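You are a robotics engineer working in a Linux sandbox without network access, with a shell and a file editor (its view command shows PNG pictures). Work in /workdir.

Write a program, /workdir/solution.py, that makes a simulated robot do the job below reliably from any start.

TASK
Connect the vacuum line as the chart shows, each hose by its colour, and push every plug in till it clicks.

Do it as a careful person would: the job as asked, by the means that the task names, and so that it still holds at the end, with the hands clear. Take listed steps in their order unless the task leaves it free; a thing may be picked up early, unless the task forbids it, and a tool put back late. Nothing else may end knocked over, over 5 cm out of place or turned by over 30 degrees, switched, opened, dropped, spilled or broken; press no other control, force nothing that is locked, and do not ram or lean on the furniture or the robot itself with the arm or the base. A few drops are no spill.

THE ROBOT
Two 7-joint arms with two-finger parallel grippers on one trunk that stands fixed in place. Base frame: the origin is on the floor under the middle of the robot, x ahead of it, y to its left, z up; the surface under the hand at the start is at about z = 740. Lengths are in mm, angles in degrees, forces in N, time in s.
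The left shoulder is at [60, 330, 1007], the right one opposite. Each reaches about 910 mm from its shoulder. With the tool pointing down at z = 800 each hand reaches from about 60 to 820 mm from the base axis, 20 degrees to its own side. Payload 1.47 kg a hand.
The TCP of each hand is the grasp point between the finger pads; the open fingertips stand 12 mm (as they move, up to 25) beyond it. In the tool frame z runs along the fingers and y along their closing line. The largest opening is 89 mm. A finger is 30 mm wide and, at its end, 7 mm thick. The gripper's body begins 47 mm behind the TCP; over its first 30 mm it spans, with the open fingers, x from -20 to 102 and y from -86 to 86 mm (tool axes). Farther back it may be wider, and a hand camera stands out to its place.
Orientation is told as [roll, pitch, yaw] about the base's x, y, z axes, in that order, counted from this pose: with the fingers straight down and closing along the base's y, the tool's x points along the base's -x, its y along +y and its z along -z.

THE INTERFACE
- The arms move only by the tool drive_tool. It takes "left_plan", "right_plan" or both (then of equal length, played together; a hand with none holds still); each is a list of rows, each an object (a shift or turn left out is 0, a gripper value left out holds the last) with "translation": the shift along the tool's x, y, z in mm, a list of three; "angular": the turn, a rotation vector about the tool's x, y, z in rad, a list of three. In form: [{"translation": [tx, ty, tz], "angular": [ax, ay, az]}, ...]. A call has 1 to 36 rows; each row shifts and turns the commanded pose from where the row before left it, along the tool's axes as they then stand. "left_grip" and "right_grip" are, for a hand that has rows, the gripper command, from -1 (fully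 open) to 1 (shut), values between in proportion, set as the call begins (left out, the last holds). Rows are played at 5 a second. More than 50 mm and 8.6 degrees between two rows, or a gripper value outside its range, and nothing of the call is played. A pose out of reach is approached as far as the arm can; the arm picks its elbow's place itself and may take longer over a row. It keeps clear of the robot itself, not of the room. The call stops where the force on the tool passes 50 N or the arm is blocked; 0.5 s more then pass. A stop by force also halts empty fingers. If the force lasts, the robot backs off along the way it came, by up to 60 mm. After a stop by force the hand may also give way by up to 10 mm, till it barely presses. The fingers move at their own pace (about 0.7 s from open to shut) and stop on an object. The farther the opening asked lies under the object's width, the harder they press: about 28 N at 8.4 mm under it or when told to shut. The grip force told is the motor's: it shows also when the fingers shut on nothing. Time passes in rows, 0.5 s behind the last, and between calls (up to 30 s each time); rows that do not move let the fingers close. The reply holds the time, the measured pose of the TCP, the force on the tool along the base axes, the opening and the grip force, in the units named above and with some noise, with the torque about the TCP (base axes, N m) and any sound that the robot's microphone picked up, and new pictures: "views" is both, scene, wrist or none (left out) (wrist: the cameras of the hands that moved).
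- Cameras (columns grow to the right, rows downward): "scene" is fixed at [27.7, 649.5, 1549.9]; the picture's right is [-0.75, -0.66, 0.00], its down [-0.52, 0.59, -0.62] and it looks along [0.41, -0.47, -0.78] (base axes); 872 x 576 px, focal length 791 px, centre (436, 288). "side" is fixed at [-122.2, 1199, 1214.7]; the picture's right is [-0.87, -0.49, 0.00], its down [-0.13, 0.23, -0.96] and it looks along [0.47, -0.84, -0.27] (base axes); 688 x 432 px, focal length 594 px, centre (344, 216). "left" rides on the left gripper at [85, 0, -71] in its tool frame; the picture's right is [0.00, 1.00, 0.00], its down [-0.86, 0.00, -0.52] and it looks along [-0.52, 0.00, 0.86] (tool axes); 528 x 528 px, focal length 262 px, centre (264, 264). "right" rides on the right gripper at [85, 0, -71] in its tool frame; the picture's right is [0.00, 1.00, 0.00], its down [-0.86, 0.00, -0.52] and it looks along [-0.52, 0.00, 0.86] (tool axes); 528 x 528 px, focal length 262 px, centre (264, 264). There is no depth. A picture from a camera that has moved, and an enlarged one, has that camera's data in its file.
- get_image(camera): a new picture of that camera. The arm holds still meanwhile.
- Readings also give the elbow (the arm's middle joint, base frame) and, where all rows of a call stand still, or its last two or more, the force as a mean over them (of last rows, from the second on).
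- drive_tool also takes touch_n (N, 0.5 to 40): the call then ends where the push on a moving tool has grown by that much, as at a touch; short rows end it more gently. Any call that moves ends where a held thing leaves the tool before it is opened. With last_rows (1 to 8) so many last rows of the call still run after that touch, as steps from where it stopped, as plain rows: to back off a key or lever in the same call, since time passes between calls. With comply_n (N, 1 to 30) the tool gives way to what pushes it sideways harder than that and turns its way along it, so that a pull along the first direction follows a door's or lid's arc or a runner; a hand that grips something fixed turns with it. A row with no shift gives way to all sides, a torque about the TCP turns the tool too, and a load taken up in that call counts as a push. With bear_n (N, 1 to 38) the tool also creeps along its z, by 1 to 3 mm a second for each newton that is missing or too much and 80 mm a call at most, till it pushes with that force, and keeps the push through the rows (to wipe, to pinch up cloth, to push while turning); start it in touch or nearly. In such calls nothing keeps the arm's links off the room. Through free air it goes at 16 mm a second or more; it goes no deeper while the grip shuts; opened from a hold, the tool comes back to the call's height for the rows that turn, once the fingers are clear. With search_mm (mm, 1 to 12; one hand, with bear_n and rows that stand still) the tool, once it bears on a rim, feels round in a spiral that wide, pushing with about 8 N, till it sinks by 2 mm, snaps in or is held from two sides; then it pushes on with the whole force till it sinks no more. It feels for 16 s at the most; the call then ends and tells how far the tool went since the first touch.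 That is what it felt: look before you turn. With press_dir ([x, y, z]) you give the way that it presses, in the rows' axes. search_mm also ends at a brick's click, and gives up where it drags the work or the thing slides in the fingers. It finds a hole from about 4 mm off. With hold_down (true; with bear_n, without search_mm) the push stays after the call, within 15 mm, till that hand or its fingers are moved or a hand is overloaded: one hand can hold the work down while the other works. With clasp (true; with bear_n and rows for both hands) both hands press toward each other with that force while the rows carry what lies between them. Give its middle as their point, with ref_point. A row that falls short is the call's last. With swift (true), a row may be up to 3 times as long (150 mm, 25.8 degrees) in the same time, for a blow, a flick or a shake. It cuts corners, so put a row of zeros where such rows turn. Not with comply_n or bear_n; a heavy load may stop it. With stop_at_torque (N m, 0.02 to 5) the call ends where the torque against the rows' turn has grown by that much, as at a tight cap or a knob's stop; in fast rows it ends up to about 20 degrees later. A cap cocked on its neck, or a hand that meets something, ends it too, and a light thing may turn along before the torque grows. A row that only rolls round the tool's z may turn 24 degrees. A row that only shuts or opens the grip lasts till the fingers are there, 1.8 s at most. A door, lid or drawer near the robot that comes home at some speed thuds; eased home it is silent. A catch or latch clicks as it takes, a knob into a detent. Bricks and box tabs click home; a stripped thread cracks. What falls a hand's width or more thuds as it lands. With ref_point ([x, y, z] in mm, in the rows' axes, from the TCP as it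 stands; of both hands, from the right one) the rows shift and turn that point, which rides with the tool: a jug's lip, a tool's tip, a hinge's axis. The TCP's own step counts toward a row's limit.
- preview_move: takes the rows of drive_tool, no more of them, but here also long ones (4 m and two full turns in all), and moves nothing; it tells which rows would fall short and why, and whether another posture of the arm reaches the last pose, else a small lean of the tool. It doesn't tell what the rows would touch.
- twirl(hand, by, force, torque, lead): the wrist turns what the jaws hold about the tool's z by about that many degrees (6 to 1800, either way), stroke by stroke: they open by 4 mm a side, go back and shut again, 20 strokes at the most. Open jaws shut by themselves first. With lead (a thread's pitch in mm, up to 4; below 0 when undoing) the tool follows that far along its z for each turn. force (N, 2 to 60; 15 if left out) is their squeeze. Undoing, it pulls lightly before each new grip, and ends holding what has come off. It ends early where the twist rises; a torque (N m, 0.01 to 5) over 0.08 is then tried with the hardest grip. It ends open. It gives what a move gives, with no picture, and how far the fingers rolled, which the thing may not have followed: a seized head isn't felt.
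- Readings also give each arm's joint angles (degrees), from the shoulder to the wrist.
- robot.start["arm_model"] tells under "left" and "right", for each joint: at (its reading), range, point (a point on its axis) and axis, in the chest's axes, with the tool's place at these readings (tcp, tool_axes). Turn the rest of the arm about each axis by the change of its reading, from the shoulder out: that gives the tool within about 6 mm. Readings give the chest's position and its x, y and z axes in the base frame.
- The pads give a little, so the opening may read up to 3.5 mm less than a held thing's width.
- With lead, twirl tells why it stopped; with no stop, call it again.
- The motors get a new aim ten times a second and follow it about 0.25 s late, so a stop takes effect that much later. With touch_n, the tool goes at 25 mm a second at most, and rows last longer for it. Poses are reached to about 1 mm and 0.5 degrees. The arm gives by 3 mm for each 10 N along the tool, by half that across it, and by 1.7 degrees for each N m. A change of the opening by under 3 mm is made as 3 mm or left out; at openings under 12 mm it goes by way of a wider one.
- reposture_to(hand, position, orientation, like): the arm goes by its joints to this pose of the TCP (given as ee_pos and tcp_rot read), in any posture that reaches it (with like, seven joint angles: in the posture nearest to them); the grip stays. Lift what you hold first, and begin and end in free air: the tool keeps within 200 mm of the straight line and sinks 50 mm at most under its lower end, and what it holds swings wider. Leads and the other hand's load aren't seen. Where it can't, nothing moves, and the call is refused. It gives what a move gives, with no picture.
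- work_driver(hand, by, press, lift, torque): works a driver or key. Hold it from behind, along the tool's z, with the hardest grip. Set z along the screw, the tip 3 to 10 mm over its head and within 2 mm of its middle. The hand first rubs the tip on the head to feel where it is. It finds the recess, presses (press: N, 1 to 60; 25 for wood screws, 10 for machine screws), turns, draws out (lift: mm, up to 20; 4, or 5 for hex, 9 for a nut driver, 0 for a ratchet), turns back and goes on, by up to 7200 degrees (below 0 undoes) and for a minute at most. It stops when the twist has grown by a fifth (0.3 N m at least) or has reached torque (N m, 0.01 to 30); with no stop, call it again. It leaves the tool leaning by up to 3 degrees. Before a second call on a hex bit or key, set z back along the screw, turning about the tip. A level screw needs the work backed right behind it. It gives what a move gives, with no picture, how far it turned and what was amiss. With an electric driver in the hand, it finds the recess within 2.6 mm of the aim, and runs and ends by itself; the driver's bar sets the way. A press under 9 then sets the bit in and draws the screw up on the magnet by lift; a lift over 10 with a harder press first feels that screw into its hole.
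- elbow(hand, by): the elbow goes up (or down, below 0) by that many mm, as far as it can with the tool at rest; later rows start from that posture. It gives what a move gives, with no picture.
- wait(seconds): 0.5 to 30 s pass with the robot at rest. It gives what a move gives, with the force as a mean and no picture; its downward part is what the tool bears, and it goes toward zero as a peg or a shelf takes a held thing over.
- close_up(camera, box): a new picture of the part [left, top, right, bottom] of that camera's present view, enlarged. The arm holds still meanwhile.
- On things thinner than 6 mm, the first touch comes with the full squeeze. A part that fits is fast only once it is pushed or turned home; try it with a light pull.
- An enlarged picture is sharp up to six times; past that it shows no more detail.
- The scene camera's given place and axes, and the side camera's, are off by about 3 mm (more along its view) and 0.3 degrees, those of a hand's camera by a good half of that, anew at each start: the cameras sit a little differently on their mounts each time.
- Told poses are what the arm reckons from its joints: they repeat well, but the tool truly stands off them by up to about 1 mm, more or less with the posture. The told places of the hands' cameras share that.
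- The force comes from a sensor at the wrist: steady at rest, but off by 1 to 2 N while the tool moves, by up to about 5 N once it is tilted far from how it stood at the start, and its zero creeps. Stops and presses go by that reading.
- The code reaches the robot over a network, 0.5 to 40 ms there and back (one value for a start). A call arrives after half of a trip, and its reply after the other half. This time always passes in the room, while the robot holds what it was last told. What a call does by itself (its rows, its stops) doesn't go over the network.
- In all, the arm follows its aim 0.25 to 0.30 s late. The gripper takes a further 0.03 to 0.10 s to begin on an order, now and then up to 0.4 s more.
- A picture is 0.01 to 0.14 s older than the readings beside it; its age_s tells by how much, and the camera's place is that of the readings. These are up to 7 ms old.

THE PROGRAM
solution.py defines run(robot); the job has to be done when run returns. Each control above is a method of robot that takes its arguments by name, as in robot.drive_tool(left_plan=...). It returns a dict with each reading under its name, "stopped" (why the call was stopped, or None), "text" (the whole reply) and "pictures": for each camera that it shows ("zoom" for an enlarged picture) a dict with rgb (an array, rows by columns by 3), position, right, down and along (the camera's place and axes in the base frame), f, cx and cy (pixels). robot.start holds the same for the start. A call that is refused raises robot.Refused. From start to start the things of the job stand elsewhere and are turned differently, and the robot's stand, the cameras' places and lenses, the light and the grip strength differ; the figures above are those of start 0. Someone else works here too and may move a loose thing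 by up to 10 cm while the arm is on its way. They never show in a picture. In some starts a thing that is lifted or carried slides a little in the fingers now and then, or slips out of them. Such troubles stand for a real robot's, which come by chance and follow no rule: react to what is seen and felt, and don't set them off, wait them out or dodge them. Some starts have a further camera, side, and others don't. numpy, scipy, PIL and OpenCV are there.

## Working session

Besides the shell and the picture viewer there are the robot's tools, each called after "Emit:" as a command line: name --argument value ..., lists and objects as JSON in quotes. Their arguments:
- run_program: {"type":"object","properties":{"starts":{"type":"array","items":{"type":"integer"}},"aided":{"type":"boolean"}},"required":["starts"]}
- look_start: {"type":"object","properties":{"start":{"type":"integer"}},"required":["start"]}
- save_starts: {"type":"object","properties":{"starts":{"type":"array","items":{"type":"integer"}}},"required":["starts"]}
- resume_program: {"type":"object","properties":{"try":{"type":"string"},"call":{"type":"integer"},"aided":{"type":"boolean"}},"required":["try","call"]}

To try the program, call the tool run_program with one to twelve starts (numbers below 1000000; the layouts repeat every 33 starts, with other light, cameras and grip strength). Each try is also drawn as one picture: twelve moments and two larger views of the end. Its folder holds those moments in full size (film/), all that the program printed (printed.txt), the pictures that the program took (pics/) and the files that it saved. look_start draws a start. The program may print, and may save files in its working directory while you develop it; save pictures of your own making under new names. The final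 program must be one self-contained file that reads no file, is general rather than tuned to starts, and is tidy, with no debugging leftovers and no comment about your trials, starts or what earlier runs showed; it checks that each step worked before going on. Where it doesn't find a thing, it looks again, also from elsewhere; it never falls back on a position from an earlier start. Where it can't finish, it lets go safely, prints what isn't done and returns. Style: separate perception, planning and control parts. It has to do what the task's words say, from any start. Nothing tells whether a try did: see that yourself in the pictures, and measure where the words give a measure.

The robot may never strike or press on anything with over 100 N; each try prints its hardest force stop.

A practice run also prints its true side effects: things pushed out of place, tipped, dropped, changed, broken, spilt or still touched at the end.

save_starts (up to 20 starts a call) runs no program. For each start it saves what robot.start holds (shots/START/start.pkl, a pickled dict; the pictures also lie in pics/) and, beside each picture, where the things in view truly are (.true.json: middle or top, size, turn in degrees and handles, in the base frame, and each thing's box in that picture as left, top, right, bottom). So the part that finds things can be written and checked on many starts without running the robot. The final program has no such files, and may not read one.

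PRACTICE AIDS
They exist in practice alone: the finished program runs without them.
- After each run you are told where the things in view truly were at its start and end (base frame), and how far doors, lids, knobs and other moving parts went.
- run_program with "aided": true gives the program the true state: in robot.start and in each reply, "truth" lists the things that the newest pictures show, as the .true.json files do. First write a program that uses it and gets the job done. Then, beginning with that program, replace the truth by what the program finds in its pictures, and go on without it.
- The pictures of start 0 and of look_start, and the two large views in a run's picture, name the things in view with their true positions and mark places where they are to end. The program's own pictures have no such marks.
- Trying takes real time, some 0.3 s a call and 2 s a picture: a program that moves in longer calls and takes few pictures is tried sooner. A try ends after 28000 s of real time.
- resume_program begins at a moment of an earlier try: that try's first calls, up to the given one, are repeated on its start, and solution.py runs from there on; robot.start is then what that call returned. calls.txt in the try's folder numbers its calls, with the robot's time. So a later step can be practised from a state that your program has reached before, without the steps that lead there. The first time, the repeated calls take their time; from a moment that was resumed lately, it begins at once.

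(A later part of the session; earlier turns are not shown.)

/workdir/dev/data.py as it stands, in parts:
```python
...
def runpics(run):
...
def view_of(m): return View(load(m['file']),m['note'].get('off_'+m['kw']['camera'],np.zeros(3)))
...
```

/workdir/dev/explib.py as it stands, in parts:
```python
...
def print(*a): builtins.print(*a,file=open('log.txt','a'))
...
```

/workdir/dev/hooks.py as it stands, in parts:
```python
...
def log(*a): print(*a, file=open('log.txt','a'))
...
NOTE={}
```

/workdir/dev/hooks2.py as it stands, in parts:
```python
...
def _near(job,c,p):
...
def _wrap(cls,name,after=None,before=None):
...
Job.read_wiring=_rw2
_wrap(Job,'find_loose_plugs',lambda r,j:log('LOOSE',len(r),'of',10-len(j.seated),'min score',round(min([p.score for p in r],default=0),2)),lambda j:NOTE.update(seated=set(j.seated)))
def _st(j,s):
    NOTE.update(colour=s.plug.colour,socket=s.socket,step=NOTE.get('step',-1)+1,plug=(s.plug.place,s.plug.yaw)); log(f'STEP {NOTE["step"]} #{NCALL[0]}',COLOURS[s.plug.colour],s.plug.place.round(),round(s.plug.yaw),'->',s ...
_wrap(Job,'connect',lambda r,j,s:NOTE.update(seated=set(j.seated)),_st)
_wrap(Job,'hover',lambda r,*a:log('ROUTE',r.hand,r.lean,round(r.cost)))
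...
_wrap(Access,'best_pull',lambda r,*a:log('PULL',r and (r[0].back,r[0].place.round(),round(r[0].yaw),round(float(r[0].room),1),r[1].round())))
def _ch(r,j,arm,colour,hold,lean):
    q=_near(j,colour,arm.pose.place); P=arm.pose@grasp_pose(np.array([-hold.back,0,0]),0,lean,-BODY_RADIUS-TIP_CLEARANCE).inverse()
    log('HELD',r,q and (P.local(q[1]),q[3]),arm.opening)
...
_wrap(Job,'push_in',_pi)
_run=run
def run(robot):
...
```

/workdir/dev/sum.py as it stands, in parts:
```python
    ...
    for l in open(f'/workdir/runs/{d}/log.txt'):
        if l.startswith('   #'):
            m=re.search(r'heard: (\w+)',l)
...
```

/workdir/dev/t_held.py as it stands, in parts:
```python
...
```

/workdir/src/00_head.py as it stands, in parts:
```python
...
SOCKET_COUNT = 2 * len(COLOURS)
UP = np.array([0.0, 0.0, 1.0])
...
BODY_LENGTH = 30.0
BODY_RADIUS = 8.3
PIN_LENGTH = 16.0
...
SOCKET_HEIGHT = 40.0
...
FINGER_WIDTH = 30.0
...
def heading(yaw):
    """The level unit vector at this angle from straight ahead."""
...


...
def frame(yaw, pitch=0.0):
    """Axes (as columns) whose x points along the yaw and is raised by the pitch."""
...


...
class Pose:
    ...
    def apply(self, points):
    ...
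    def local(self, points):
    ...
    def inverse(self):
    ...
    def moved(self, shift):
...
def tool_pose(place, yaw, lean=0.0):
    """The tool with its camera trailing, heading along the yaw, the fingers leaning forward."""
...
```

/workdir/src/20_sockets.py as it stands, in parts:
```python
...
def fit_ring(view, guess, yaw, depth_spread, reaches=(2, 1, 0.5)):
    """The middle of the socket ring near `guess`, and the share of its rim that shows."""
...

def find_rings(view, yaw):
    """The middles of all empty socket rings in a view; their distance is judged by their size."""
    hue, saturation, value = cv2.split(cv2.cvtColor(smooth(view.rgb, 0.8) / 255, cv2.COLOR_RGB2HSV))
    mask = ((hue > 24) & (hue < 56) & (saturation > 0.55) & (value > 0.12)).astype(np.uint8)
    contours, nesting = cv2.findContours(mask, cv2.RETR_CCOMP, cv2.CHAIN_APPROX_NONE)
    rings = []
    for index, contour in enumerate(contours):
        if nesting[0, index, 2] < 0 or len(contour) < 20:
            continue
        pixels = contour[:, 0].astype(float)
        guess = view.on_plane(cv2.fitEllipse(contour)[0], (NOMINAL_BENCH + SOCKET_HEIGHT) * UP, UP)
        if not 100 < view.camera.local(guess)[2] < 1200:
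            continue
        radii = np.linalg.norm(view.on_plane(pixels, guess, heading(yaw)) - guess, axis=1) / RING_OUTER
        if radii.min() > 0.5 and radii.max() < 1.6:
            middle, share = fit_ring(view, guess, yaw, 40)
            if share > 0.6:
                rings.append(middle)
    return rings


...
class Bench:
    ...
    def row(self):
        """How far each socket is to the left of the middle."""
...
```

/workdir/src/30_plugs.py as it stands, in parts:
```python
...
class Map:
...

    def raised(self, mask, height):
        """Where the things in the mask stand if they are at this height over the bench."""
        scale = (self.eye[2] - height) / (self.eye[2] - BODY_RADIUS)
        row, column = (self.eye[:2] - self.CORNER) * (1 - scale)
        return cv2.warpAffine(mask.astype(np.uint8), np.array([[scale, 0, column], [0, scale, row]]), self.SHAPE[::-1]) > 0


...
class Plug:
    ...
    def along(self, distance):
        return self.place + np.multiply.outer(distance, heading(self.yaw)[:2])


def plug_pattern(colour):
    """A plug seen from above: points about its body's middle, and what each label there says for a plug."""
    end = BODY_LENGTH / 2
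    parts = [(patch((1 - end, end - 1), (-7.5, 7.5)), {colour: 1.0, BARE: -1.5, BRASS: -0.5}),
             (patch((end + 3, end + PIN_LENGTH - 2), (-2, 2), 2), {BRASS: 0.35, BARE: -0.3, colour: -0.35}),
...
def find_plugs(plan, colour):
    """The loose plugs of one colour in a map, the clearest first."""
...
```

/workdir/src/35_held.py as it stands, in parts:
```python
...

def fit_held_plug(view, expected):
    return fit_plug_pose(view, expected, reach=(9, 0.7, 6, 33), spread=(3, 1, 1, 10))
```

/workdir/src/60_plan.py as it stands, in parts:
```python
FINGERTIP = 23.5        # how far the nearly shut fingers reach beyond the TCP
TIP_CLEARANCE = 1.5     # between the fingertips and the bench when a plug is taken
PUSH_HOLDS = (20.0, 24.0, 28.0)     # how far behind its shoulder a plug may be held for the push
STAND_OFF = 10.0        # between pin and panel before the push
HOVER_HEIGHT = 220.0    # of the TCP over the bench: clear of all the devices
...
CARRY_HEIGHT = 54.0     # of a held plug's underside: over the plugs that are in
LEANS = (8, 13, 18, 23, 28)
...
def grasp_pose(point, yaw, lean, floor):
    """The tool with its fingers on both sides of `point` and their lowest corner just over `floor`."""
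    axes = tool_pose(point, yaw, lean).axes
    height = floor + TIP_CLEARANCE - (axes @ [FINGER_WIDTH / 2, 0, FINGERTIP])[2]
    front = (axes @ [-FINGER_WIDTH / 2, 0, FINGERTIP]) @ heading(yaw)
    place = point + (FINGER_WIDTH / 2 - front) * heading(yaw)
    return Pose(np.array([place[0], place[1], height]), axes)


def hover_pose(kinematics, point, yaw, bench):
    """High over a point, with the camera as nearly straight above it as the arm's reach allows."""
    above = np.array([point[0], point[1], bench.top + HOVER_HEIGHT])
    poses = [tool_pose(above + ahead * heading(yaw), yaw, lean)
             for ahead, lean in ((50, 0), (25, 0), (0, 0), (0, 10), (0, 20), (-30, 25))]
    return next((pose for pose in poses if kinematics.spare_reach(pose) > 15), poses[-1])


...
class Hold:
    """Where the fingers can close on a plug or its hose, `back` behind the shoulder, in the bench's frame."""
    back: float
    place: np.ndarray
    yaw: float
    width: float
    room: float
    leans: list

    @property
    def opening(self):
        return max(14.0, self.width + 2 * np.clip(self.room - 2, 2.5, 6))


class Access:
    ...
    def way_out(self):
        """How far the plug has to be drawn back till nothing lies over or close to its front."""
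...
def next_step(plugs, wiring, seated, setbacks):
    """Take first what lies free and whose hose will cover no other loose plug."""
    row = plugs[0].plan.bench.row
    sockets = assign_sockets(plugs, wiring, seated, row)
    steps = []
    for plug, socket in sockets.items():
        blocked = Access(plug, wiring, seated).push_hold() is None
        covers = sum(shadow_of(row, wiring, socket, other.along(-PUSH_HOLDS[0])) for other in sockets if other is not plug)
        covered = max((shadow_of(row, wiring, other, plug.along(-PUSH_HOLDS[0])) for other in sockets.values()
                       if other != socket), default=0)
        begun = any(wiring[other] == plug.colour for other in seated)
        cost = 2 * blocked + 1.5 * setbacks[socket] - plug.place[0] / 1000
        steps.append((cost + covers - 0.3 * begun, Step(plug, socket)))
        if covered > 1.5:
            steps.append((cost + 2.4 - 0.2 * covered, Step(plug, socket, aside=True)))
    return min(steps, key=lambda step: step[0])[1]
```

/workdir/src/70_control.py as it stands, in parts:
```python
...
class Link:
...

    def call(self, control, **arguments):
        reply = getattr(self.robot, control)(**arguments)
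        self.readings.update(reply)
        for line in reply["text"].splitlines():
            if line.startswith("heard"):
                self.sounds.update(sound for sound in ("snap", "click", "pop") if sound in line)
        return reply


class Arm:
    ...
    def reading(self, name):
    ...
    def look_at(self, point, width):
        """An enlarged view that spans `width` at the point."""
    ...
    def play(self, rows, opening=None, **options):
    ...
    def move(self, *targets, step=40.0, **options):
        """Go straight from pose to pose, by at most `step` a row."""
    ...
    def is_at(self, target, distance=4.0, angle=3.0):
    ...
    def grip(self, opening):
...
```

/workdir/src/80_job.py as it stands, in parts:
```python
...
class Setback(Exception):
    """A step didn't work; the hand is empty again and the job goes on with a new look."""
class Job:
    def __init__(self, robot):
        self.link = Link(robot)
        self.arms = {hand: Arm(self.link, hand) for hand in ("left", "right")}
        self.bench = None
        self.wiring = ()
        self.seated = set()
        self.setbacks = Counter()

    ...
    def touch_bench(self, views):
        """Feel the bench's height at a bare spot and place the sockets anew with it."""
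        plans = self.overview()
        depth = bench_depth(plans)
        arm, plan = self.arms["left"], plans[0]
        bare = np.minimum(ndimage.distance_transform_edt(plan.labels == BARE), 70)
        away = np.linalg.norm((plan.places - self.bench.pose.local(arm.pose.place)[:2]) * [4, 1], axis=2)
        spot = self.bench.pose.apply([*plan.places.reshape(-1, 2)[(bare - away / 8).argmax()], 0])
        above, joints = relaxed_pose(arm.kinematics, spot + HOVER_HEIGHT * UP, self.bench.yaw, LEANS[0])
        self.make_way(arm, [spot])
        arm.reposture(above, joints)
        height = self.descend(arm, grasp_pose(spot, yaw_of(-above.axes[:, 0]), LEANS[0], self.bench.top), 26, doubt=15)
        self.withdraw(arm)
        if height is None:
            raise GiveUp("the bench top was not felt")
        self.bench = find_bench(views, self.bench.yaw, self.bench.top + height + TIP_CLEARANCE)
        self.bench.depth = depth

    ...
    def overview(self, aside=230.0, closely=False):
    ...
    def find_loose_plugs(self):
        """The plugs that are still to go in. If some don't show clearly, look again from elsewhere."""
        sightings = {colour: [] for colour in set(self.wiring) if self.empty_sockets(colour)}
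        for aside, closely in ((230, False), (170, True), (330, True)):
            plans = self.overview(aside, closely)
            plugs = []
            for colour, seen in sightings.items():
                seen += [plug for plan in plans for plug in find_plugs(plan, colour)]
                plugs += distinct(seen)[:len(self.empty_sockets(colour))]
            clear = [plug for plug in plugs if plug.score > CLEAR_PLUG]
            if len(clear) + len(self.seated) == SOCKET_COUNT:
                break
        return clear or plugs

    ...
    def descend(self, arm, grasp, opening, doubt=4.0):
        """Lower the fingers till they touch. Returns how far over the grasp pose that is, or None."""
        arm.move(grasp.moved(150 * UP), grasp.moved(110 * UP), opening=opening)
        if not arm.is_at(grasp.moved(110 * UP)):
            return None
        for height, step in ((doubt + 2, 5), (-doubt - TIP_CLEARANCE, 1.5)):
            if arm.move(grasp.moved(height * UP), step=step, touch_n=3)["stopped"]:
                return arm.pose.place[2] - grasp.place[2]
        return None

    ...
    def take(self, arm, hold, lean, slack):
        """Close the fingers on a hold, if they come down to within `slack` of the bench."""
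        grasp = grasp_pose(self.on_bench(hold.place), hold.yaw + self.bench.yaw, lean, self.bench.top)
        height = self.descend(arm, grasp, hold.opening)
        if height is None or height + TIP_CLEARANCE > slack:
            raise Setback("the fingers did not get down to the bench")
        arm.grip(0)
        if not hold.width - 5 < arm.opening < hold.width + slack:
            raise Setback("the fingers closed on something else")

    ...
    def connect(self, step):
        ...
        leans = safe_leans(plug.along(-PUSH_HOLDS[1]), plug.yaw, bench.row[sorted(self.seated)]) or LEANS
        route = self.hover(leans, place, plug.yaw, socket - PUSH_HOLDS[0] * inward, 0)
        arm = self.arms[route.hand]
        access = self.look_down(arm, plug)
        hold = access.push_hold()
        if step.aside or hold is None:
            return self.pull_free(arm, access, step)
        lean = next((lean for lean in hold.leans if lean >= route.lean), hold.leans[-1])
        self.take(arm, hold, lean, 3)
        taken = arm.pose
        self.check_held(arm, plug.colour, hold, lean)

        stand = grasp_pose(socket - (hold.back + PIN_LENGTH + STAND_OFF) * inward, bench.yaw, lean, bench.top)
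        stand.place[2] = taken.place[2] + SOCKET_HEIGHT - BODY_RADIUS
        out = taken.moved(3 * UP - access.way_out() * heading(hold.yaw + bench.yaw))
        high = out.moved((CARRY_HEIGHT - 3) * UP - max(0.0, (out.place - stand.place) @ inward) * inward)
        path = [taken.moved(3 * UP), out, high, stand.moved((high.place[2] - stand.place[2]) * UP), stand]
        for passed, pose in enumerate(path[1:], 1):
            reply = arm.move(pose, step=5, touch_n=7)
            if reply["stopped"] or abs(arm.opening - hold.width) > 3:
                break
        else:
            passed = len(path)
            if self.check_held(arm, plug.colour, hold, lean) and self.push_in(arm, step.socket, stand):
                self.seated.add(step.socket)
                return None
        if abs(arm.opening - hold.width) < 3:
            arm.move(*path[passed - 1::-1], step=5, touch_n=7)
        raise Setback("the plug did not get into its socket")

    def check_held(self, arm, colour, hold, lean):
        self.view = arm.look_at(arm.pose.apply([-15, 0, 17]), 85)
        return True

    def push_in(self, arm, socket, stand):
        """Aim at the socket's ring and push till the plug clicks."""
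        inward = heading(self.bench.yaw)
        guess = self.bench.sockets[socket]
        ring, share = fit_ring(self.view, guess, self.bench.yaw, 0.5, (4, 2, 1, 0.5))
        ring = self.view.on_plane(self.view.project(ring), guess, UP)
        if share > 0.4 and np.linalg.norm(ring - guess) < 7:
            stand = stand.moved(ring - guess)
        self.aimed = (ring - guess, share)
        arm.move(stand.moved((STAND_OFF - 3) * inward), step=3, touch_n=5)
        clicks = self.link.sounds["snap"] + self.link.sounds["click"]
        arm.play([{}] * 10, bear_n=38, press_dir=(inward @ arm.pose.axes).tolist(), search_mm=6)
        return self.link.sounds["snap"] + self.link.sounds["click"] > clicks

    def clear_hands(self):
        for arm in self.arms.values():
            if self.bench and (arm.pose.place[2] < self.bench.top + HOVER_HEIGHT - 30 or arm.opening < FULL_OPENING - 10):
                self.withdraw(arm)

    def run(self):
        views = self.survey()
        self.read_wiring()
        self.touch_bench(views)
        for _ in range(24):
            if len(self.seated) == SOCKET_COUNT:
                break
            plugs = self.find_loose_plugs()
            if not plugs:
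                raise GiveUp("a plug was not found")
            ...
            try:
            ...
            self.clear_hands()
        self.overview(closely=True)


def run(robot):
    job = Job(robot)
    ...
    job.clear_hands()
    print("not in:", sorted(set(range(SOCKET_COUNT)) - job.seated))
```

```bash
cd /workdir && python3 - <<'E'
import re
def sub(f,a,b,n=1):
    s=open(f).read(); assert s.count(a)>=1,(f,a); open(f,'w').write(s.replace(a,b) if n==0 else s.replace(a,b,n))
P='src/60_plan.py'
sub(P,'''FINGERTIP = 23.5        # how far the nearly shut fingers reach beyond the TCP
TIP_CLEARANCE = 1.5     # between the fingertips and the bench when a plug is taken
''','''FINGERTIP = 24.8        # how far the nearly shut fingers reach beyond the TCP
''')
sub(P,'STAND_OFF = 10.0 ','STAND_OFF = 12.0 ')
sub(P,'their lowest corner just over `floor`','their lowest corner on `floor`')
sub(P,'floor + TIP_CLEARANCE - (axes','floor - (axes')
sub(P,'''def hover_pose(''','''def aiming_pose(held, tip, yaw):
    """The tool with the pin of a plug at `tip`, as level as may be. `held` is the plug in the tool's frame."""
    level = np.degrees(np.arctan2(held.axes[2, 0], -held.axes[0, 0]))
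    pose = tool_pose(tip, yaw, np.clip(level, LEANS[0] - 6, LEANS[-1] + 6))
    return pose.moved(tip - (pose @ held).apply([PIN_LENGTH, 0, 0]))


def hover_pose(''')
sub(P,'cost + covers - 0.3 * begun','cost + covers - 0.8 * begun')
sub(P,'if covered > 1.5:','if covered > 1.5 and not begun:')

sub('src/20_sockets.py','''def find_rings(view, yaw):''','''def find_ring(view, guess, yaw):
    """The middle of the empty socket near `guess` in a view from close by, or None."""
    for aside, up in product((0, -5, 5), repeat=2):
        middle, share = fit_ring(view, guess + frame(yaw) @ [0, aside, up], yaw, 6, (4, 3, 2, 1, 0.5))
        if share > 0.6 and np.linalg.norm(middle - guess) < 15:
            return middle
    return None


def find_rings(view, yaw):''')
sub('src/35_held.py','''def fit_held_plug(view, expected):
    return fit_plug_pose(view, expected, reach=(9, 0.7, 6, 33), spread=(3, 1, 1, 10))
''','''def find_held_plug(view, expected):
    """The pose of the plug between the fingers, or None if none shows there."""
    pose, shown = fit_plug_pose(view, expected, reach=(9, 0.7, 6, 33), spread=(3, 1, 1, 10))
    return pose if shown > 0.3 else None
''')
sub('src/30_plugs.py','''    def raised(self, mask, height):''','''    def lowered(self, place, height):
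        """Where a thing shows that is at this height over the place."""
        return self.eye[:2] + (place - self.eye[:2]) * (self.eye[2] - BODY_RADIUS) / (self.eye[2] - height)

    def raised(self, mask, height):''')
sub('src/30_plugs.py','''        return self.place + np.multiply.outer(distance, heading(self.yaw)[:2])
''','''        return self.place + np.multiply.outer(distance, heading(self.yaw)[:2])

    def is_in(self, socket):
        """Whether this is rather the sight of a plug that sticks in the socket."""
        rear = self.plan.lowered([-BODY_LENGTH - 4, self.plan.bench.row[socket]], SOCKET_HEIGHT)
        return np.linalg.norm(self.along(-BODY_LENGTH) - rear) < 14 and abs(self.yaw) < 30
''')

C='src/70_control.py'
sub(C,'''    def call(self, control, **arguments):''','''    @property
    def clicks(self):
        return self.sounds["snap"] + self.sounds["click"]

    def call(self, control, **arguments):''')

J='src/80_job.py'
sub(J,'self.bench.top + height + TIP_CLEARANCE)','self.bench.top + height)')
sub(J,'((doubt + 2, 5), (-doubt - TIP_CLEARANCE, 1.5))','((doubt + 3, 5), (-doubt, 1.5))')
sub(J,'height + TIP_CLEARANCE > slack','height > slack')
sub(J,'''                seen += [plug for plan in plans for plug in find_plugs(plan, colour)]
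''','''                filled = [socket for socket in self.seated if self.wiring[socket] == colour]
                seen += [plug for plan in plans for plug in find_plugs(plan, colour)
                         if not any(plug.is_in(socket) for socket in filled)]
''')
s=open(J).read()
a=s.index('        self.take(arm, hold, lean, 3)'); b=s.index('    def clear_hands(self):')
s=s[:a]+'''        self.take(arm, hold, lean, 3)
        taken = arm.pose
        held = grasp_pose(np.array([-hold.back, 0, 0]), 0, lean, -BODY_RADIUS).inverse()
        held = self.look_between_fingers(arm, held)[0]
        if held is None:
            raise Setback("no plug shows between the fingers")

        stand = aiming_pose(held, socket - STAND_OFF * inward, bench.yaw)
        out = taken.moved(3 * UP - access.way_out() * heading(hold.yaw + bench.yaw))
        high = out.moved((CARRY_HEIGHT - 3) * UP - max(0.0, (out.place - stand.place) @ inward) * inward)
        path = [taken.moved(3 * UP), out, high, stand.moved((CARRY_HEIGHT + BODY_RADIUS - SOCKET_HEIGHT) * UP), stand]
        for passed, pose in enumerate(path[1:], 1):
            reply = arm.move(pose, step=5, touch_n=7)
            if reply["stopped"] or not arm.holds_plug:
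                break
        else:
            passed = len(path)
            seat = self.insert(arm, held, socket)
            if seat is not None:
                self.seated[step.socket] = seat
                return None
        if arm.holds_plug:
            arm.move(*path[passed - 1::-1], step=5, touch_n=7)
        raise Setback("the plug did not get into its socket")

    def look_between_fingers(self, arm, expected):
        """How the plug now sits in the tool's frame (None if it doesn't show), and the view."""
        view = arm.look_at(arm.pose.apply([-15, 0, 17]), 85)
        plug = find_held_plug(view, arm.pose @ expected) if arm.holds_plug else None
        return plug and arm.pose.inverse() @ plug, view

    def aim(self, arm, held, seat):
        """Bring the pin in line with the socket, by how both show in one picture. Returns them as seen."""
        for _ in range(3):
            held, view = self.look_between_fingers(arm, held)
            if held is None:
                break
            ring = find_ring(view, seat, self.bench.yaw)
            seat = seat if ring is None else ring
            stand = aiming_pose(held, seat - STAND_OFF * heading(self.bench.yaw), self.bench.yaw)
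            near = arm.is_at(stand, 5, 5)
            arm.move(stand, step=4, touch_n=7)
            if near:
                break
        return held, seat

    def insert(self, arm, held, seat):
        """Put the held plug into the socket before it. Returns the socket's place, or None if that fails."""
        inward = heading(self.bench.yaw)
        for feel in (False, True, False):
            held, seat = self.aim(arm, held, seat)
            if held is None:
                break
            stand = aiming_pose(held, seat - STAND_OFF * inward, self.bench.yaw)
            clicks = self.link.clicks
            arm.move(stand.moved((STAND_OFF + PIN_LENGTH) * inward), step=2.5, touch_n=6)
            if feel:
                arm.play([{}] * 5, bear_n=12, press_dir=(inward @ arm.pose.axes).tolist(), search_mm=5)
                arm.move(arm.pose.moved(10 * inward), step=1, touch_n=2)
            if self.press_home(arm, held, seat, clicks):
                return seat
            arm.move(stand, step=3)
        return None

    def press_home(self, arm, held, seat, clicks):
        """Push till the plug clicks; if its pin is in without a click, take it anew and push harder."""
        inward = heading(self.bench.yaw)
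        for force, step in ((30, 1.5), (40, 0.9), (40, 0.9)):
            arm.move(arm.pose.moved(32 * inward), step=step, touch_n=force)
            held = self.look_between_fingers(arm, held)[0]
            if self.link.clicks > clicks:
                return True
            if held is None:
                return False
            plug = arm.pose @ held
            if (seat - plug.place) @ inward > PIN_LENGTH - 4:
                return False
            arm.grip(2 * BODY_RADIUS + 7)
            front = (arm.pose.apply([-FINGER_WIDTH / 2, 0, FINGERTIP]) - plug.place) @ inward
            arm.move(arm.pose.moved((FINGER_WIDTH / 2 - PUSH_HOLDS[1] - front) * inward), step=4)
            arm.grip(0)
            held = arm.pose.inverse() @ plug
        return False

'''+s[b:]
s=s.replace('self.seated = set()','self.seated = {}').replace('set(range(SOCKET_COUNT)) - job.seated','set(range(SOCKET_COUNT)) - set(job.seated)')
s=s.replace('''        self.overview(closely=True)


def run''','''        self.inspect()

    def inspect(self):
        self.overview()
        for socket, seat in self.seated.items():
            arm = min(self.arms.values(), key=lambda arm: np.linalg.norm(arm.pose.place - seat))
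            arm.look_at(seat - 15 * heading(self.bench.yaw), 130)


def run''')
open(J,'w').write(s)
sub(C,'''    @property
    def force(self):
        return self.reading("wrist_force")
''','''    @property
    def holds_plug(self):
        return abs(self.opening - 2 * BODY_RADIUS) < 3
''')

H='dev/hooks2.py'
s=open(H).read()
a=s.index('def _ch('); b=s.index('_run=run')
s=s[:a]+'''_FS=[0]
_fpp=fit_plug_pose
def fit_plug_pose(*a,**k):
    r=_fpp(*a,**k); _FS[0]=r[1]; return r
def _ch(r,j,arm,ex):
    q=_near(j,NOTE['colour'],arm.pose.place); P=r[0] and arm.pose@r[0]
    if not P: return log('HELD none',round(_FS[0],2),arm.opening,q and ((arm.pose@ex).local(q[1]),q[3]))
    pitch=np.degrees(np.arcsin(P.axes[2,0])); d=ex.local(r[0].place)
    e=q and np.r_[-P.local(q[1]),pitch-q[3]+90]
    odd=_FS[0]<0.45 or abs(d).max()>3.5 or abs(pitch)>6 or (q and abs(e).max()>4.5)
    log('HELD' if odd else '   held',round(_FS[0],2),d,round(pitch),'err',e)
_wrap(Job,'look_between_fingers',_ch,lambda j,arm,ex:NOTE.update(held=(ex.place,ex.axes)))
_fr=find_ring
def find_ring(v,g,y):
    r=_fr(v,g,y); log('RING none' if r is None else f'   ring {(r-g)@frame(y)}'); return r
_wrap(Job,'press_home',lambda r,j,arm,held,seat,c:log('PUSH',r,((arm.pose@held).place-seat)@frame(j.bench.yaw)))
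'''+s[b:]
s=s.replace("lambda r,j,s:NOTE.update(seated=set(j.seated))","lambda r,j,s:NOTE.update(seated=dict(j.seated))").replace("lambda j:NOTE.update(seated=set(j.seated))","lambda j:NOTE.update(seated=dict(j.seated))")
open(H,'w').write(s)
sub('dev/sum.py',"        if l.startswith('   #'):","        if l.startswith('   '):")
E
cat > dev/t_ring.py <<'E'
from t_held import *
for run in sys.argv[1:]:
    M=runpics(run); S,yaw,top,depth=M[-1]['note']['bench']; A=frame(yaw)
    for m in M:
        if 'check_held' in m['who'] and m['ee_pos'][2]>top+45:
            k=m['note']['socket']; t=time.time(); r=find_ring(view_of(m),S[k],yaw); print(k,None if r is None else (r-S[k])@A,round(time.time()-t,1),end=' | ')
    print()
E
cd dev && python3 t_ring.py 009_start5; cd .. && dev/build.sh dev/hooks.py dev/hooks2.py
```

```text
8 [ 6.49 -2.51 -3.65] 0.0 | 0 [ 5.54  2.78 -3.6 ] 0.0 | 1 [ 5.36  3.61 -3.48] 0.0 | 9 [ 5.99 -5.37 -3.71] 0.0 | 4 [ 6.26  0.13 -3.56] 0.0 | 3 [ 5.9   1.59 -3.94] 0.0 | 7 [ 6.54 -1.87 -3.62] 0.0 | 1 [ 5.44  3.46 -3.18] 0.0 | 2 [ 5.24  2.75 -3.78] 0.0 | 3 [ 6.28  1.61 -3.8 ] 0.0 | 3 [ 5.63  1.55 -3.85] 0.0 | 6 [ 6.74 -1.25 -3.67] 0.0 | 3 [ 5.63  1.64 -3.68] 0.0 | 5 [ 6.34 -0.38 -3.57] 0.0 | 
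```

Emit:
run_program --starts '[0,5,34,35,36,37,39,40,41,42,43,44]' --aided true

```text
start 0: the program ran to its end; ended at 1119 s after 652 calls; force stops 0; side effects: none; picture: runs/010_start0/film.png
truly, at the start (base frame, mm): black hose middle [317.0, 411.0, 744.0]; black hose plug middle [418.0, 497.0, 749.0], turned -76.0 degrees; black hose plug middle [447.0, 385.0, 749.0], turned -76.0 degrees; white hose middle [340.0, 257.0, 744.0]; white hose plug middle [458.0, 317.0, 749.0], turned -89.0 degrees; white hose plug middle [460.0, 201.0, 749.0], turned -89.0 degrees; red hose middle [347.0, -8.0, 746.0]; red hose plug middle [473.0, 27.0, 749.0], turned -99.0 degrees; red hose plug middle [456.0, -85.0, 749.0], turned -100.0 degrees; green hose middle [260.0, 23.0, 744.0]; green hose plug middle [373.0, 92.0, 749.0], turned -84.0 degrees; green hose plug middle [385.0, -23.0, 749.0], turned -85.0 degrees; blue hose middle [310.0, -282.0, 744.0]; blue hose plug middle [401.0, -186.0, 749.0], turned -70.0 degrees; blue hose plug middle [442.0, -295.0, 749.0], turned -70.0 degrees
truly, at the end (base frame, mm): black hose middle [382.0, 405.0, 761.0]; black hose plug middle [497.0, 464.0, 780.0], turned -88.0 degrees; black hose plug middle [501.0, 352.0, 780.0], turned -88.0 degrees; white hose middle [395.0, 197.0, 760.0]; white hose plug middle [502.0, 306.0, 780.0], turned -87.0 degrees; white hose plug middle [508.0, 94.0, 780.0], turned -89.0 degrees; red hose middle [396.0, 100.0, 763.0]; red hose plug middle [505.0, 204.0, 780.0], turned -87.0 degrees; red hose plug middle [510.0, 2.0, 780.0], turned -89.0 degrees; green hose middle [401.0, -57.0, 761.0]; green hose plug middle [509.0, 47.0, 780.0], turned -88.0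 degrees; green hose plug middle [515.0, -155.0, 780.0], turned -89.0 degrees; blue hose middle [410.0, -168.0, 761.0]; blue hose plug middle [512.0, -45.0, 780.0], turned -88.0 degrees; blue hose plug middle [519.0, -285.0, 780.0], turned -89.0 degrees
not in: []

start 5: the program ran to its end; ended at 458 s after 278 calls; force stops 0; side effects: none; picture: runs/010_start5/film.png
truly, at the start (base frame, mm): black hose middle [541.0, 269.0, 752.0]; black hose plug middle [658.0, 331.0, 756.0], turned -88.0 degrees; black hose plug middle [662.0, 215.0, 756.0], turned -88.0 degrees; white hose middle [543.0, 88.0, 754.0]; white hose plug middle [649.0, 157.0, 756.0], turned -85.0 degrees; white hose plug middle [675.0, 50.0, 756.0], turned -83.0 degrees; red hose middle [556.0, 79.0, 754.0]; red hose plug middle [690.0, 93.0, 756.0], turned -106.0 degrees; red hose plug middle [645.0, -21.0, 756.0], turned -113.0 degrees; green hose middle [570.0, -141.0, 752.0]; green hose plug middle [681.0, -78.0, 756.0], turned -83.0 degrees; green hose plug middle [689.0, -150.0, 756.0], turned -67.0 degrees; blue hose middle [617.0, -272.0, 752.0]; blue hose plug middle [750.0, -276.0, 756.0], turned -115.0 degrees; blue hose plug middle [696.0, -378.0, 756.0], turned -118.0 degrees
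truly, at the end (base frame, mm): black hose middle [646.0, 356.0, 768.0]; black hose plug middle [760.0, 418.0, 788.0], turned -87.0 degrees; black hose plug middle [766.0, 306.0, 788.0], turned -87.0 degrees; white hose middle [666.0, 148.0, 768.0]; white hose plug middle [769.0, 260.0, 788.0], turned -87.0 degrees; white hose plug middle [781.0, 48.0, 788.0], turned -87.0 degrees; red hose middle [668.0, 52.0, 772.0]; red hose plug middle [773.0, 158.0, 788.0], turned -86.0 degrees; red hose plug middle [786.0, -44.0, 788.0], turned -88.0 degrees; green hose middle [678.0, -106.0, 768.0]; green hose plug middle [783.0, 2.0, 788.0], turned -86.0 degrees; green hose plug middle [794.0, -201.0, 788.0], turned -87.0 degrees; blue hose middle [689.0, -216.0, 772.0]; blue hose plug middle [788.0, -90.0, 788.0], turned -87.0 degrees; blue hose plug middle [801.0, -331.0, 788.0], turned -87.0 degrees
not in: []

start 34: the program ran to its end; ended at 2094 s after 1162 calls; force stops 3, the hardest at 52 N; side effects: none; picture: runs/010_start34/film.png
truly, at the start (base frame, mm): black hose middle [339.0, 289.0, 739.0]; black hose plug middle [438.0, 377.0, 743.0], turned -74.0 degrees; black hose plug middle [470.0, 265.0, 743.0], turned -74.0 degrees; white hose middle [291.0, 75.0, 740.0]; white hose plug middle [381.0, 179.0, 743.0], turned -62.0 degrees; white hose plug middle [410.0, 85.0, 744.0], turned -55.0 degrees; red hose middle [326.0, -25.0, 741.0]; red hose plug middle [451.0, -12.0, 743.0], turned -110.0 degrees; red hose plug middle [431.0, -102.0, 743.0], turned -102.0 degrees; green hose middle [336.0, -222.0, 739.0]; green hose plug middle [459.0, -172.0, 743.0], turned -94.0 degrees; green hose plug middle [451.0, -288.0, 743.0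], turned -94.0 degrees; blue hose middle [322.0, -454.0, 739.0]; blue hose plug middle [420.0, -365.0, 743.0], turned -74.0 degrees; blue hose plug middle [452.0, -476.0, 743.0], turned -74.0 degrees
truly, at the end (base frame, mm): black hose middle [383.0, 260.0, 756.0]; black hose plug middle [500.0, 317.0, 775.0], turned -89.0 degrees; black hose plug middle [501.0, 205.0, 775.0], turned -90.0 degrees; white hose middle [368.0, 16.0, 746.0]; white hose plug middle [443.0, 154.0, 743.0], turned -53.0 degrees; white hose plug middle [504.0, -54.0, 774.0], turned -90.0 degrees; red hose middle [392.0, -46.0, 759.0]; red hose plug middle [503.0, 56.0, 775.0], turned -88.0 degrees; red hose plug middle [505.0, -146.0, 774.0], turned -90.0 degrees; green hose middle [351.0, -287.0, 747.0]; green hose plug middle [395.0, -163.0, 743.0], turned -51.0 degrees; green hose plug middle [507.0, -303.0, 774.0], turned -90.0 degrees; blue hose middle [400.0, -314.0, 761.0]; blue hose plug middle [505.0, -193.0, 775.0], turned -88.0 degrees; blue hose plug middle [508.0, -433.0, 775.0], turned -91.0 degrees
not in: [2, 5]

start 35: the program ran to its end; ended at 1079 s after 608 calls; force stops 1, the hardest at 50 N; side effects: none; picture: runs/010_start35/film.png
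truly, at the start (base frame, mm): black hose middle [351.0, 357.0, 740.0]; black hose plug middle [482.0, 380.0, 742.0], turned -105.0 degrees; black hose plug middle [448.0, 264.0, 742.0], turned -109.0 degrees; white hose middle [361.0, 255.0, 739.0]; white hose plug middle [469.0, 331.0, 742.0], turned -81.0 degrees; white hose plug middle [487.0, 226.0, 743.0], turned -75.0 degrees; red hose middle [374.0, 156.0, 739.0]; red hose plug middle [508.0, 165.0, 742.0], turned -112.0 degrees; red hose plug middle [462.0, 58.0, 742.0], turned -112.0 degrees; green hose middle [401.0, -48.0, 738.0]; green hose plug middle [535.0, -6.0, 742.0], turned -97.0 degrees; green hose plug middle [497.0, -144.0, 742.0], turned -108.0 degrees; blue hose middle [406.0, -199.0, 738.0]; blue hose plug middle [529.0, -184.0, 742.0], turned -112.0 degrees; blue hose plug middle [510.0, -289.0, 742.0], turned -107.0 degrees
truly, at the end (base frame, mm): black hose middle [417.0, 407.0, 754.0]; black hose plug middle [529.0, 472.0, 773.0], turned -85.0 degrees; black hose plug middle [539.0, 361.0, 773.0], turned -85.0 degrees; white hose middle [444.0, 198.0, 753.0]; white hose plug middle [543.0, 315.0, 773.0], turned -84.0 degrees; white hose plug middle [562.0, 103.0, 773.0], turned -85.0 degrees; red hose middle [450.0, 102.0, 758.0]; red hose plug middle [553.0, 213.0, 773.0], turned -84.0 degrees; red hose plug middle [571.0, 12.0, 773.0], turned -85.0 degrees; green hose middle [466.0, -54.0, 753.0]; green hose plug middle [567.0, 57.0, 773.0], turned -84.0 degrees; green hose plug middle [585.0, -145.0, 773.0], turned -85.0 degrees; blue hose middle [480.0, -164.0, 758.0]; blue hose plug middle [575.0, -35.0, 773.0], turned -84.0 degrees; blue hose plug middle [597.0, -274.0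, 773.0], turned -86.0 degrees
not in: []

start 36: the program ran to its end; ended at 985 s after 582 calls; force stops 0; side effects: none; picture: runs/010_start36/film.png
truly, at the start (base frame, mm): black hose middle [391.0, 245.0, 745.0]; black hose plug middle [483.0, 340.0, 749.0], turned -70.0 degrees; black hose plug middle [523.0, 232.0, 749.0], turned -70.0 degrees; white hose middle [431.0, 0.0, 745.0]; white hose plug middle [544.0, 69.0, 749.0], turned -84.0 degrees; white hose plug middle [556.0, -46.0, 749.0], turned -84.0 degrees; red hose middle [524.0, -3.0, 748.0]; red hose plug middle [660.0, 21.0, 749.0], turned -111.0 degrees; red hose plug middle [618.0, -88.0, 749.0], turned -111.0 degrees; green hose middle [532.0, -217.0, 745.0]; green hose plug middle [644.0, -153.0, 749.0], turned -88.0 degrees; green hose plug middle [657.0, -269.0, 749.0], turned -88.0 degrees; blue hose middle [498.0, -355.0, 747.0]; blue hose plug middle [564.0, -223.0, 750.0], turned -47.0 degrees; blue hose plug middle [632.0, -361.0, 749.0], turned -63.0 degrees
truly, at the end (base frame, mm): black hose middle [504.0, 259.0, 761.0]; black hose plug middle [608.0, 338.0, 781.0], turned -79.0 degrees; black hose plug middle [630.0, 228.0, 781.0], turned -78.0 degrees; white hose middle [553.0, 56.0, 761.0]; white hose plug middle [639.0, 183.0, 781.0], turned -78.0 degrees; white hose plug middle [681.0, -26.0, 781.0], turned -79.0 degrees; red hose middle [572.0, -46.0, 765.0]; red hose plug middle [659.0, 83.0, 781.0], turned -78.0 degrees; red hose plug middle [699.0, -116.0, 781.0], turned -79.0 degrees; green hose middle [602.0, -192.0, 761.0]; green hose plug middle [690.0, -71.0, 781.0], turned -78.0 degrees; green hose plug middle [730.0, -270.0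, 781.0], turned -79.0 degrees; blue hose middle [628.0, -299.0, 765.0]; blue hose plug middle [708.0, -161.0, 781.0], turned -79.0 degrees; blue hose plug middle [756.0, -397.0, 781.0], turned -80.0 degrees
not in: []

start 37: the program ran to its end; ended at 1599 s after 938 calls; force stops 0; side effects: none; picture: runs/010_start37/film.png
truly, at the start (base frame, mm): black hose middle [257.0, 321.0, 738.0]; black hose plug middle [304.0, 445.0, 742.0], turned -47.0 degrees; black hose plug middle [384.0, 361.0, 742.0], turned -47.0 degrees; white hose middle [329.0, 215.0, 738.0]; white hose plug middle [433.0, 295.0, 742.0], turned -78.0 degrees; white hose plug middle [458.0, 182.0, 742.0], turned -80.0 degrees; red hose middle [317.0, 83.0, 738.0]; red hose plug middle [441.0, 134.0, 742.0], turned -92.0 degrees; red hose plug middle [431.0, 18.0, 742.0], turned -95.0 degrees; green hose middle [322.0, -84.0, 740.0]; green hose plug middle [450.0, -50.0, 742.0], turned -102.0 degrees; green hose plug middle [427.0, -171.0, 743.0], turned -105.0 degrees; blue hose middle [391.0, -192.0, 738.0]; blue hose plug middle [507.0, -131.0, 742.0], turned -90.0 degrees; blue hose plug middle [512.0, -247.0, 742.0], turned -88.0 degrees
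truly, at the end (base frame, mm): black hose middle [372.0, 381.0, 755.0]; black hose plug middle [485.0, 447.0, 774.0], turned -86.0 degrees; black hose plug middle [494.0, 335.0, 774.0], turned -85.0 degrees; white hose middle [395.0, 174.0, 758.0]; white hose plug middle [497.0, 289.0, 774.0], turned -85.0 degrees; white hose plug middle [514.0, 77.0, 774.0], turned -86.0 degrees; red hose middle [403.0, 77.0, 754.0]; red hose plug middle [505.0, 187.0, 774.0], turned -85.0 degrees; red hose plug middle [521.0, -15.0, 774.0], turned -86.0 degrees; green hose middle [413.0, -78.0, 757.0]; green hose plug middle [516.0, 31.0, 774.0], turned -86.0 degrees; green hose plug middle [533.0, -171.0, 774.0], turned -86.0 degrees; blue hose middle [429.0, -189.0, 755.0]; blue hose plug middle [524.0, -61.0, 774.0], turned -85.0 degrees; blue hose plug middle [543.0, -301.0, 774.0], turned -87.0 degrees
not in: []

start 39: the program ran to its end; ended at 2446 s after 1411 calls; force stops 18, the hardest at 62 N; side effects: none; picture: runs/010_start39/film.png
truly, at the start (base frame, mm): black hose middle [334.0, 238.0, 739.0]; black hose plug middle [467.0, 254.0, 741.0], turned -108.0 degrees; black hose plug middle [428.0, 148.0, 741.0], turned -107.0 degrees; white hose middle [306.0, 162.0, 737.0]; white hose plug middle [433.0, 206.0, 741.0], turned -98.0 degrees; white hose plug middle [415.0, 91.0, 741.0], turned -96.0 degrees; red hose middle [297.0, -103.0, 737.0]; red hose plug middle [427.0, -55.0, 741.0], turned -94.0 degrees; red hose plug middle [402.0, -180.0, 741.0], turned -98.0 degrees; green hose middle [383.0, -216.0, 737.0]; green hose plug middle [487.0, -139.0, 741.0], turned -81.0 degrees; green hose plug middle [514.0, -252.0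, 741.0], turned -80.0 degrees; blue hose middle [388.0, -236.0, 745.0]; blue hose plug middle [519.0, -198.0, 743.0], turned -98.0 degrees; blue hose plug middle [493.0, -309.0, 741.0], turned -97.0 degrees
truly, at the end (base frame, mm): black hose middle [394.0, 298.0, 753.0]; black hose plug middle [509.0, 358.0, 772.0], turned -88.0 degrees; black hose plug middle [513.0, 246.0, 772.0], turned -88.0 degrees; white hose middle [388.0, 47.0, 745.0]; white hose plug middle [478.0, 162.0, 741.0], turned -64.0 degrees; white hose plug middle [522.0, -12.0, 772.0], turned -89.0 degrees; red hose middle [409.0, -8.0, 758.0]; red hose plug middle [517.0, 98.0, 772.0], turned -87.0 degrees; red hose plug middle [526.0, -104.0, 772.0], turned -89.0 degrees; green hose middle [417.0, -164.0, 753.0]; green hose plug middle [524.0, -59.0, 772.0], turned -87.0 degrees; green hose plug middle [531.0, -261.0, 772.0], turned -89.0 degrees; blue hose middle [425.0, -274.0, 758.0]; blue hose plug middle [527.0, -151.0, 773.0], turned -87.0 degrees; blue hose plug middle [536.0, -391.0, 772.0], turned -89.0 degrees
not in: [2]

start 40: the program ran to its end; ended at 1788 s after 1009 calls; force stops 3, the hardest at 55 N; side effects: none; picture: runs/010_start40/film.png
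truly, at the start (base frame, mm): black hose middle [245.0, 376.0, 751.0]; black hose plug middle [358.0, 445.0, 755.0], turned -84.0 degrees; black hose plug middle [370.0, 330.0, 755.0], turned -84.0 degrees; white hose middle [268.0, 194.0, 751.0]; white hose plug middle [374.0, 274.0, 755.0], turned -79.0 degrees; white hose plug middle [396.0, 160.0, 755.0], turned -79.0 degrees; red hose middle [346.0, 43.0, 751.0]; red hose plug middle [459.0, 113.0, 755.0], turned -84.0 degrees; red hose plug middle [471.0, -2.0, 755.0], turned -84.0 degrees; green hose middle [265.0, -65.0, 751.0]; green hose plug middle [327.0, 50.0, 755.0], turned -55.0 degrees; green hose plug middle [397.0, -43.0, 755.0], turned -56.0 degrees; blue hose middle [248.0, -129.0, 753.0]; blue hose plug middle [374.0, -124.0, 755.0], turned -117.0 degrees; blue hose plug middle [336.0, -237.0, 755.0], turned -118.0 degrees
truly, at the end (base frame, mm): black hose middle [365.0, 381.0, 767.0]; black hose plug middle [478.0, 443.0, 786.0], turned -86.0 degrees; black hose plug middle [485.0, 332.0, 786.0], turned -87.0 degrees; white hose middle [385.0, 173.0, 770.0]; white hose plug middle [488.0, 285.0, 786.0], turned -86.0 degrees; white hose plug middle [501.0, 73.0, 786.0], turned -87.0 degrees; red hose middle [390.0, 74.0, 766.0]; red hose plug middle [494.0, 183.0, 786.0], turned -85.0 degrees; red hose plug middle [506.0, -18.0, 786.0], turned -87.0 degrees; green hose middle [399.0, -81.0, 771.0]; green hose plug middle [504.0, 27.0, 786.0], turned -86.0 degrees; green hose plug middle [517.0, -175.0, 786.0], turned -87.0 degrees; blue hose middle [412.0, -190.0, 768.0]; blue hose plug middle [510.0, -65.0, 786.0], turned -87.0 degrees; blue hose plug middle [525.0, -305.0, 786.0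], turned -88.0 degrees
not in: []

start 41: the program ran to its end; ended at 874 s after 499 calls; force stops 1, the hardest at 52 N; side effects: none; picture: runs/010_start41/film.png
truly, at the start (base frame, mm): black hose middle [271.0, 285.0, 744.0]; black hose plug middle [403.0, 272.0, 748.0], turned -122.0 degrees; black hose plug middle [342.0, 173.0, 748.0], turned -122.0 degrees; white hose middle [258.0, -72.0, 746.0]; white hose plug middle [358.0, 9.0, 748.0], turned -78.0 degrees; white hose plug middle [389.0, -92.0, 749.0], turned -75.0 degrees; red hose middle [339.0, -94.0, 744.0]; red hose plug middle [466.0, -44.0, 748.0], turned -94.0 degrees; red hose plug middle [449.0, -161.0, 748.0], turned -92.0 degrees; green hose middle [273.0, -260.0, 744.0]; green hose plug middle [379.0, -181.0, 748.0], turned -79.0 degrees; green hose plug middle [401.0, -295.0, 748.0], turned -79.0 degrees; blue hose middle [354.0, -406.0, 744.0]; blue hose plug middle [473.0, -348.0, 748.0], turned -90.0 degrees; blue hose plug middle [473.0, -464.0, 748.0], turned -90.0 degrees
truly, at the end (base frame, mm): black hose middle [387.0, 229.0, 761.0]; black hose plug middle [505.0, 285.0, 780.0], turned -90.0 degrees; black hose plug middle [505.0, 173.0, 780.0], turned -90.0 degrees; white hose middle [395.0, 20.0, 763.0]; white hose plug middle [505.0, 127.0, 780.0], turned -89.0 degrees; white hose plug middle [505.0, -85.0, 779.0], turned -90.0 degrees; red hose middle [394.0, -76.0, 759.0]; red hose plug middle [505.0, 25.0, 780.0], turned -89.0 degrees; red hose plug middle [505.0, -177.0, 779.0], turned -90.0 degrees; green hose middle [394.0, -235.0, 761.0]; green hose plug middle [505.0, -132.0, 780.0], turned -88.0 degrees; green hose plug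 middle [506.0, -334.0, 780.0], turned -90.0 degrees; blue hose middle [399.0, -344.0, 764.0]; blue hose plug middle [506.0, -224.0, 780.0], turned -89.0 degrees; blue hose plug middle [506.0, -464.0, 780.0], turned -91.0 degrees
not in: []

start 42: the program ran to its end; ended at 678 s after 393 calls; force stops 0; side effects: none; picture: runs/010_start42/film.png
truly, at the start (base frame, mm): black hose middle [411.0, 134.0, 746.0]; black hose plug middle [504.0, 241.0, 748.0], turned -63.0 degrees; black hose plug middle [534.0, 125.0, 748.0], turned -65.0 degrees; white hose middle [401.0, 4.0, 744.0]; white hose plug middle [498.0, 91.0, 749.0], turned -80.0 degrees; white hose plug middle [538.0, -40.0, 748.0], turned -83.0 degrees; red hose middle [518.0, 6.0, 746.0]; red hose plug middle [646.0, 53.0, 748.0], turned -99.0 degrees; red hose plug middle [627.0, -61.0, 748.0], turned -99.0 degrees; green hose middle [545.0, -249.0, 746.0]; green hose plug middle [608.0, -132.0, 748.0], turned -54.0 degrees; green hose plug middle [676.0, -226.0, 748.0], turned -54.0 degrees; blue hose middle [486.0, -315.0, 744.0]; blue hose plug middle [571.0, -213.0, 748.0], turned -65.0 degrees; blue hose plug middle [618.0, -319.0, 748.0], turned -66.0 degrees
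truly, at the end (base frame, mm): black hose middle [484.0, 280.0, 760.0]; black hose plug middle [585.0, 363.0, 779.0], turned -76.0 degrees; black hose plug middle [611.0, 254.0, 780.0], turned -76.0 degrees; white hose middle [540.0, 81.0, 760.0]; white hose plug middle [622.0, 209.0, 780.0], turned -76.0 degrees; white hose plug middle [671.0, 3.0, 780.0], turned -77.0 degrees; red hose middle [562.0, -19.0, 763.0]; red hose plug middle [645.0, 110.0, 780.0], turned -76.0 degrees; red hose plug middle [692.0, -87.0, 779.0], turned -77.0 degrees; green hose middle [597.0, -167.0, 764.0]; green hose plug middle [682.0, -43.0, 780.0], turned -76.0 degrees; green hose plug middle [729.0, -240.0, 779.0], turned -77.0 degrees; blue hose middle [628.0, -273.0, 765.0]; blue hose plug middle [703.0, -132.0, 780.0], turned -77.0 degrees; blue hose plug middle [759.0, -366.0, 779.0], turned -77.0 degrees
not in: []

start 43: the program ran to its end; ended at 768 s after 455 calls; force stops 0; side effects: none; picture: runs/010_start43/film.png
truly, at the start (base frame, mm): black hose middle [347.0, 337.0, 738.0]; black hose plug middle [478.0, 358.0, 742.0], turned -107.0 degrees; black hose plug middle [445.0, 247.0, 742.0], turned -107.0 degrees; white hose middle [344.0, 259.0, 740.0]; white hose plug middle [468.0, 307.0, 742.0], turned -95.0 degrees; white hose plug middle [458.0, 192.0, 742.0], turned -95.0 degrees; red hose middle [358.0, 7.0, 740.0]; red hose plug middle [488.0, 26.0, 742.0], turned -107.0 degrees; red hose plug middle [458.0, -73.0, 742.0], turned -102.0 degrees; green hose middle [361.0, 35.0, 738.0]; green hose plug middle [470.0, 94.0, 742.0], turned -93.0 degrees; green hose plug middle [490.0, -23.0, 742.0], turned -93.0 degrees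; blue hose middle [375.0, -212.0, 738.0]; blue hose plug middle [493.0, -152.0, 742.0], turned -89.0 degrees; blue hose plug middle [495.0, -268.0, 742.0], turned -89.0 degrees
truly, at the end (base frame, mm): black hose middle [382.0, 395.0, 755.0]; black hose plug middle [492.0, 469.0, 774.0], turned -84.0 degrees; black hose plug middle [502.0, 357.0, 774.0], turned -84.0 degrees; white hose middle [407.0, 197.0, 753.0]; white hose plug middle [507.0, 312.0, 773.0], turned -85.0 degrees; white hose plug middle [526.0, 100.0, 773.0], turned -86.0 degrees; red hose middle [414.0, 99.0, 757.0]; red hose plug middle [516.0, 210.0, 774.0], turned -84.0 degrees; red hose plug middle [535.0, 9.0, 773.0], turned -86.0 degrees; green hose middle [430.0, -57.0, 753.0]; green hose plug middle [531.0, 54.0, 773.0], turned -84.0 degrees; green hose plug middle [549.0, -148.0, 774.0], turned -85.0 degrees; blue hose middle [444.0, -167.0, 758.0]; blue hose plug middle [539.0, -38.0, 774.0], turned -85.0 degrees; blue hose plug middle [561.0, -277.0, 773.0], turned -86.0 degrees
not in: []

start 44: the program ran to its end; ended at 850 s after 484 calls; force stops 3, the hardest at 70 N; side effects: none; picture: runs/010_start44/film.png
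truly, at the start (base frame, mm): black hose middle [452.0, 196.0, 745.0]; black hose plug middle [557.0, 282.0, 747.0], turned -74.0 degrees; black hose plug middle [578.0, 169.0, 747.0], turned -75.0 degrees; white hose middle [492.0, 219.0, 744.0]; white hose plug middle [624.0, 216.0, 747.0], turned -120.0 degrees; white hose plug middle [557.0, 91.0, 748.0], turned -131.0 degrees; red hose middle [506.0, -113.0, 743.0]; red hose plug middle [634.0, -81.0, 747.0], turned -102.0 degrees; red hose plug middle [610.0, -195.0, 747.0], turned -102.0 degrees; green hose middle [450.0, -95.0, 745.0]; green hose plug middle [550.0, -13.0, 747.0], turned -76.0 degrees; green hose plug middle [580.0, -114.0, 748.0], turned -75.0 degrees; blue hose middle [507.0, -357.0, 743.0]; blue hose plug middle [628.0, -302.0, 747.0], turned -91.0 degrees; blue hose plug middle [625.0, -418.0, 747.0], turned -91.0 degrees
truly, at the end (base frame, mm): black hose middle [629.0, 312.0, 759.0]; black hose plug middle [752.0, 354.0, 779.0], turned -96.0 degrees; black hose plug middle [740.0, 242.0, 778.0], turned -97.0 degrees; white hose middle [613.0, 110.0, 767.0]; white hose plug middle [734.0, 197.0, 778.0], turned -96.0 degrees; white hose plug middle [712.0, -15.0, 779.0], turned -98.0 degrees; red hose middle [602.0, 7.0, 765.0]; red hose plug middle [724.0, 95.0, 779.0], turned -96.0 degrees; red hose plug middle [702.0, -106.0, 779.0], turned -97.0 degrees; green hose middle [585.0, -150.0, 763.0]; green hose plug middle [707.0, -61.0, 779.0], turned -96.0 degrees; green hose plug middle [685.0, -263.0, 779.0], turned -97.0 degrees; blue hose middle [579.0, -260.0, 761.0]; blue hose plug middle [697.0, -153.0, 779.0], turned -96.0 degrees; blue hose plug middle [671.0, -392.0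, 779.0], turned -97.0 degrees
not in: []
```

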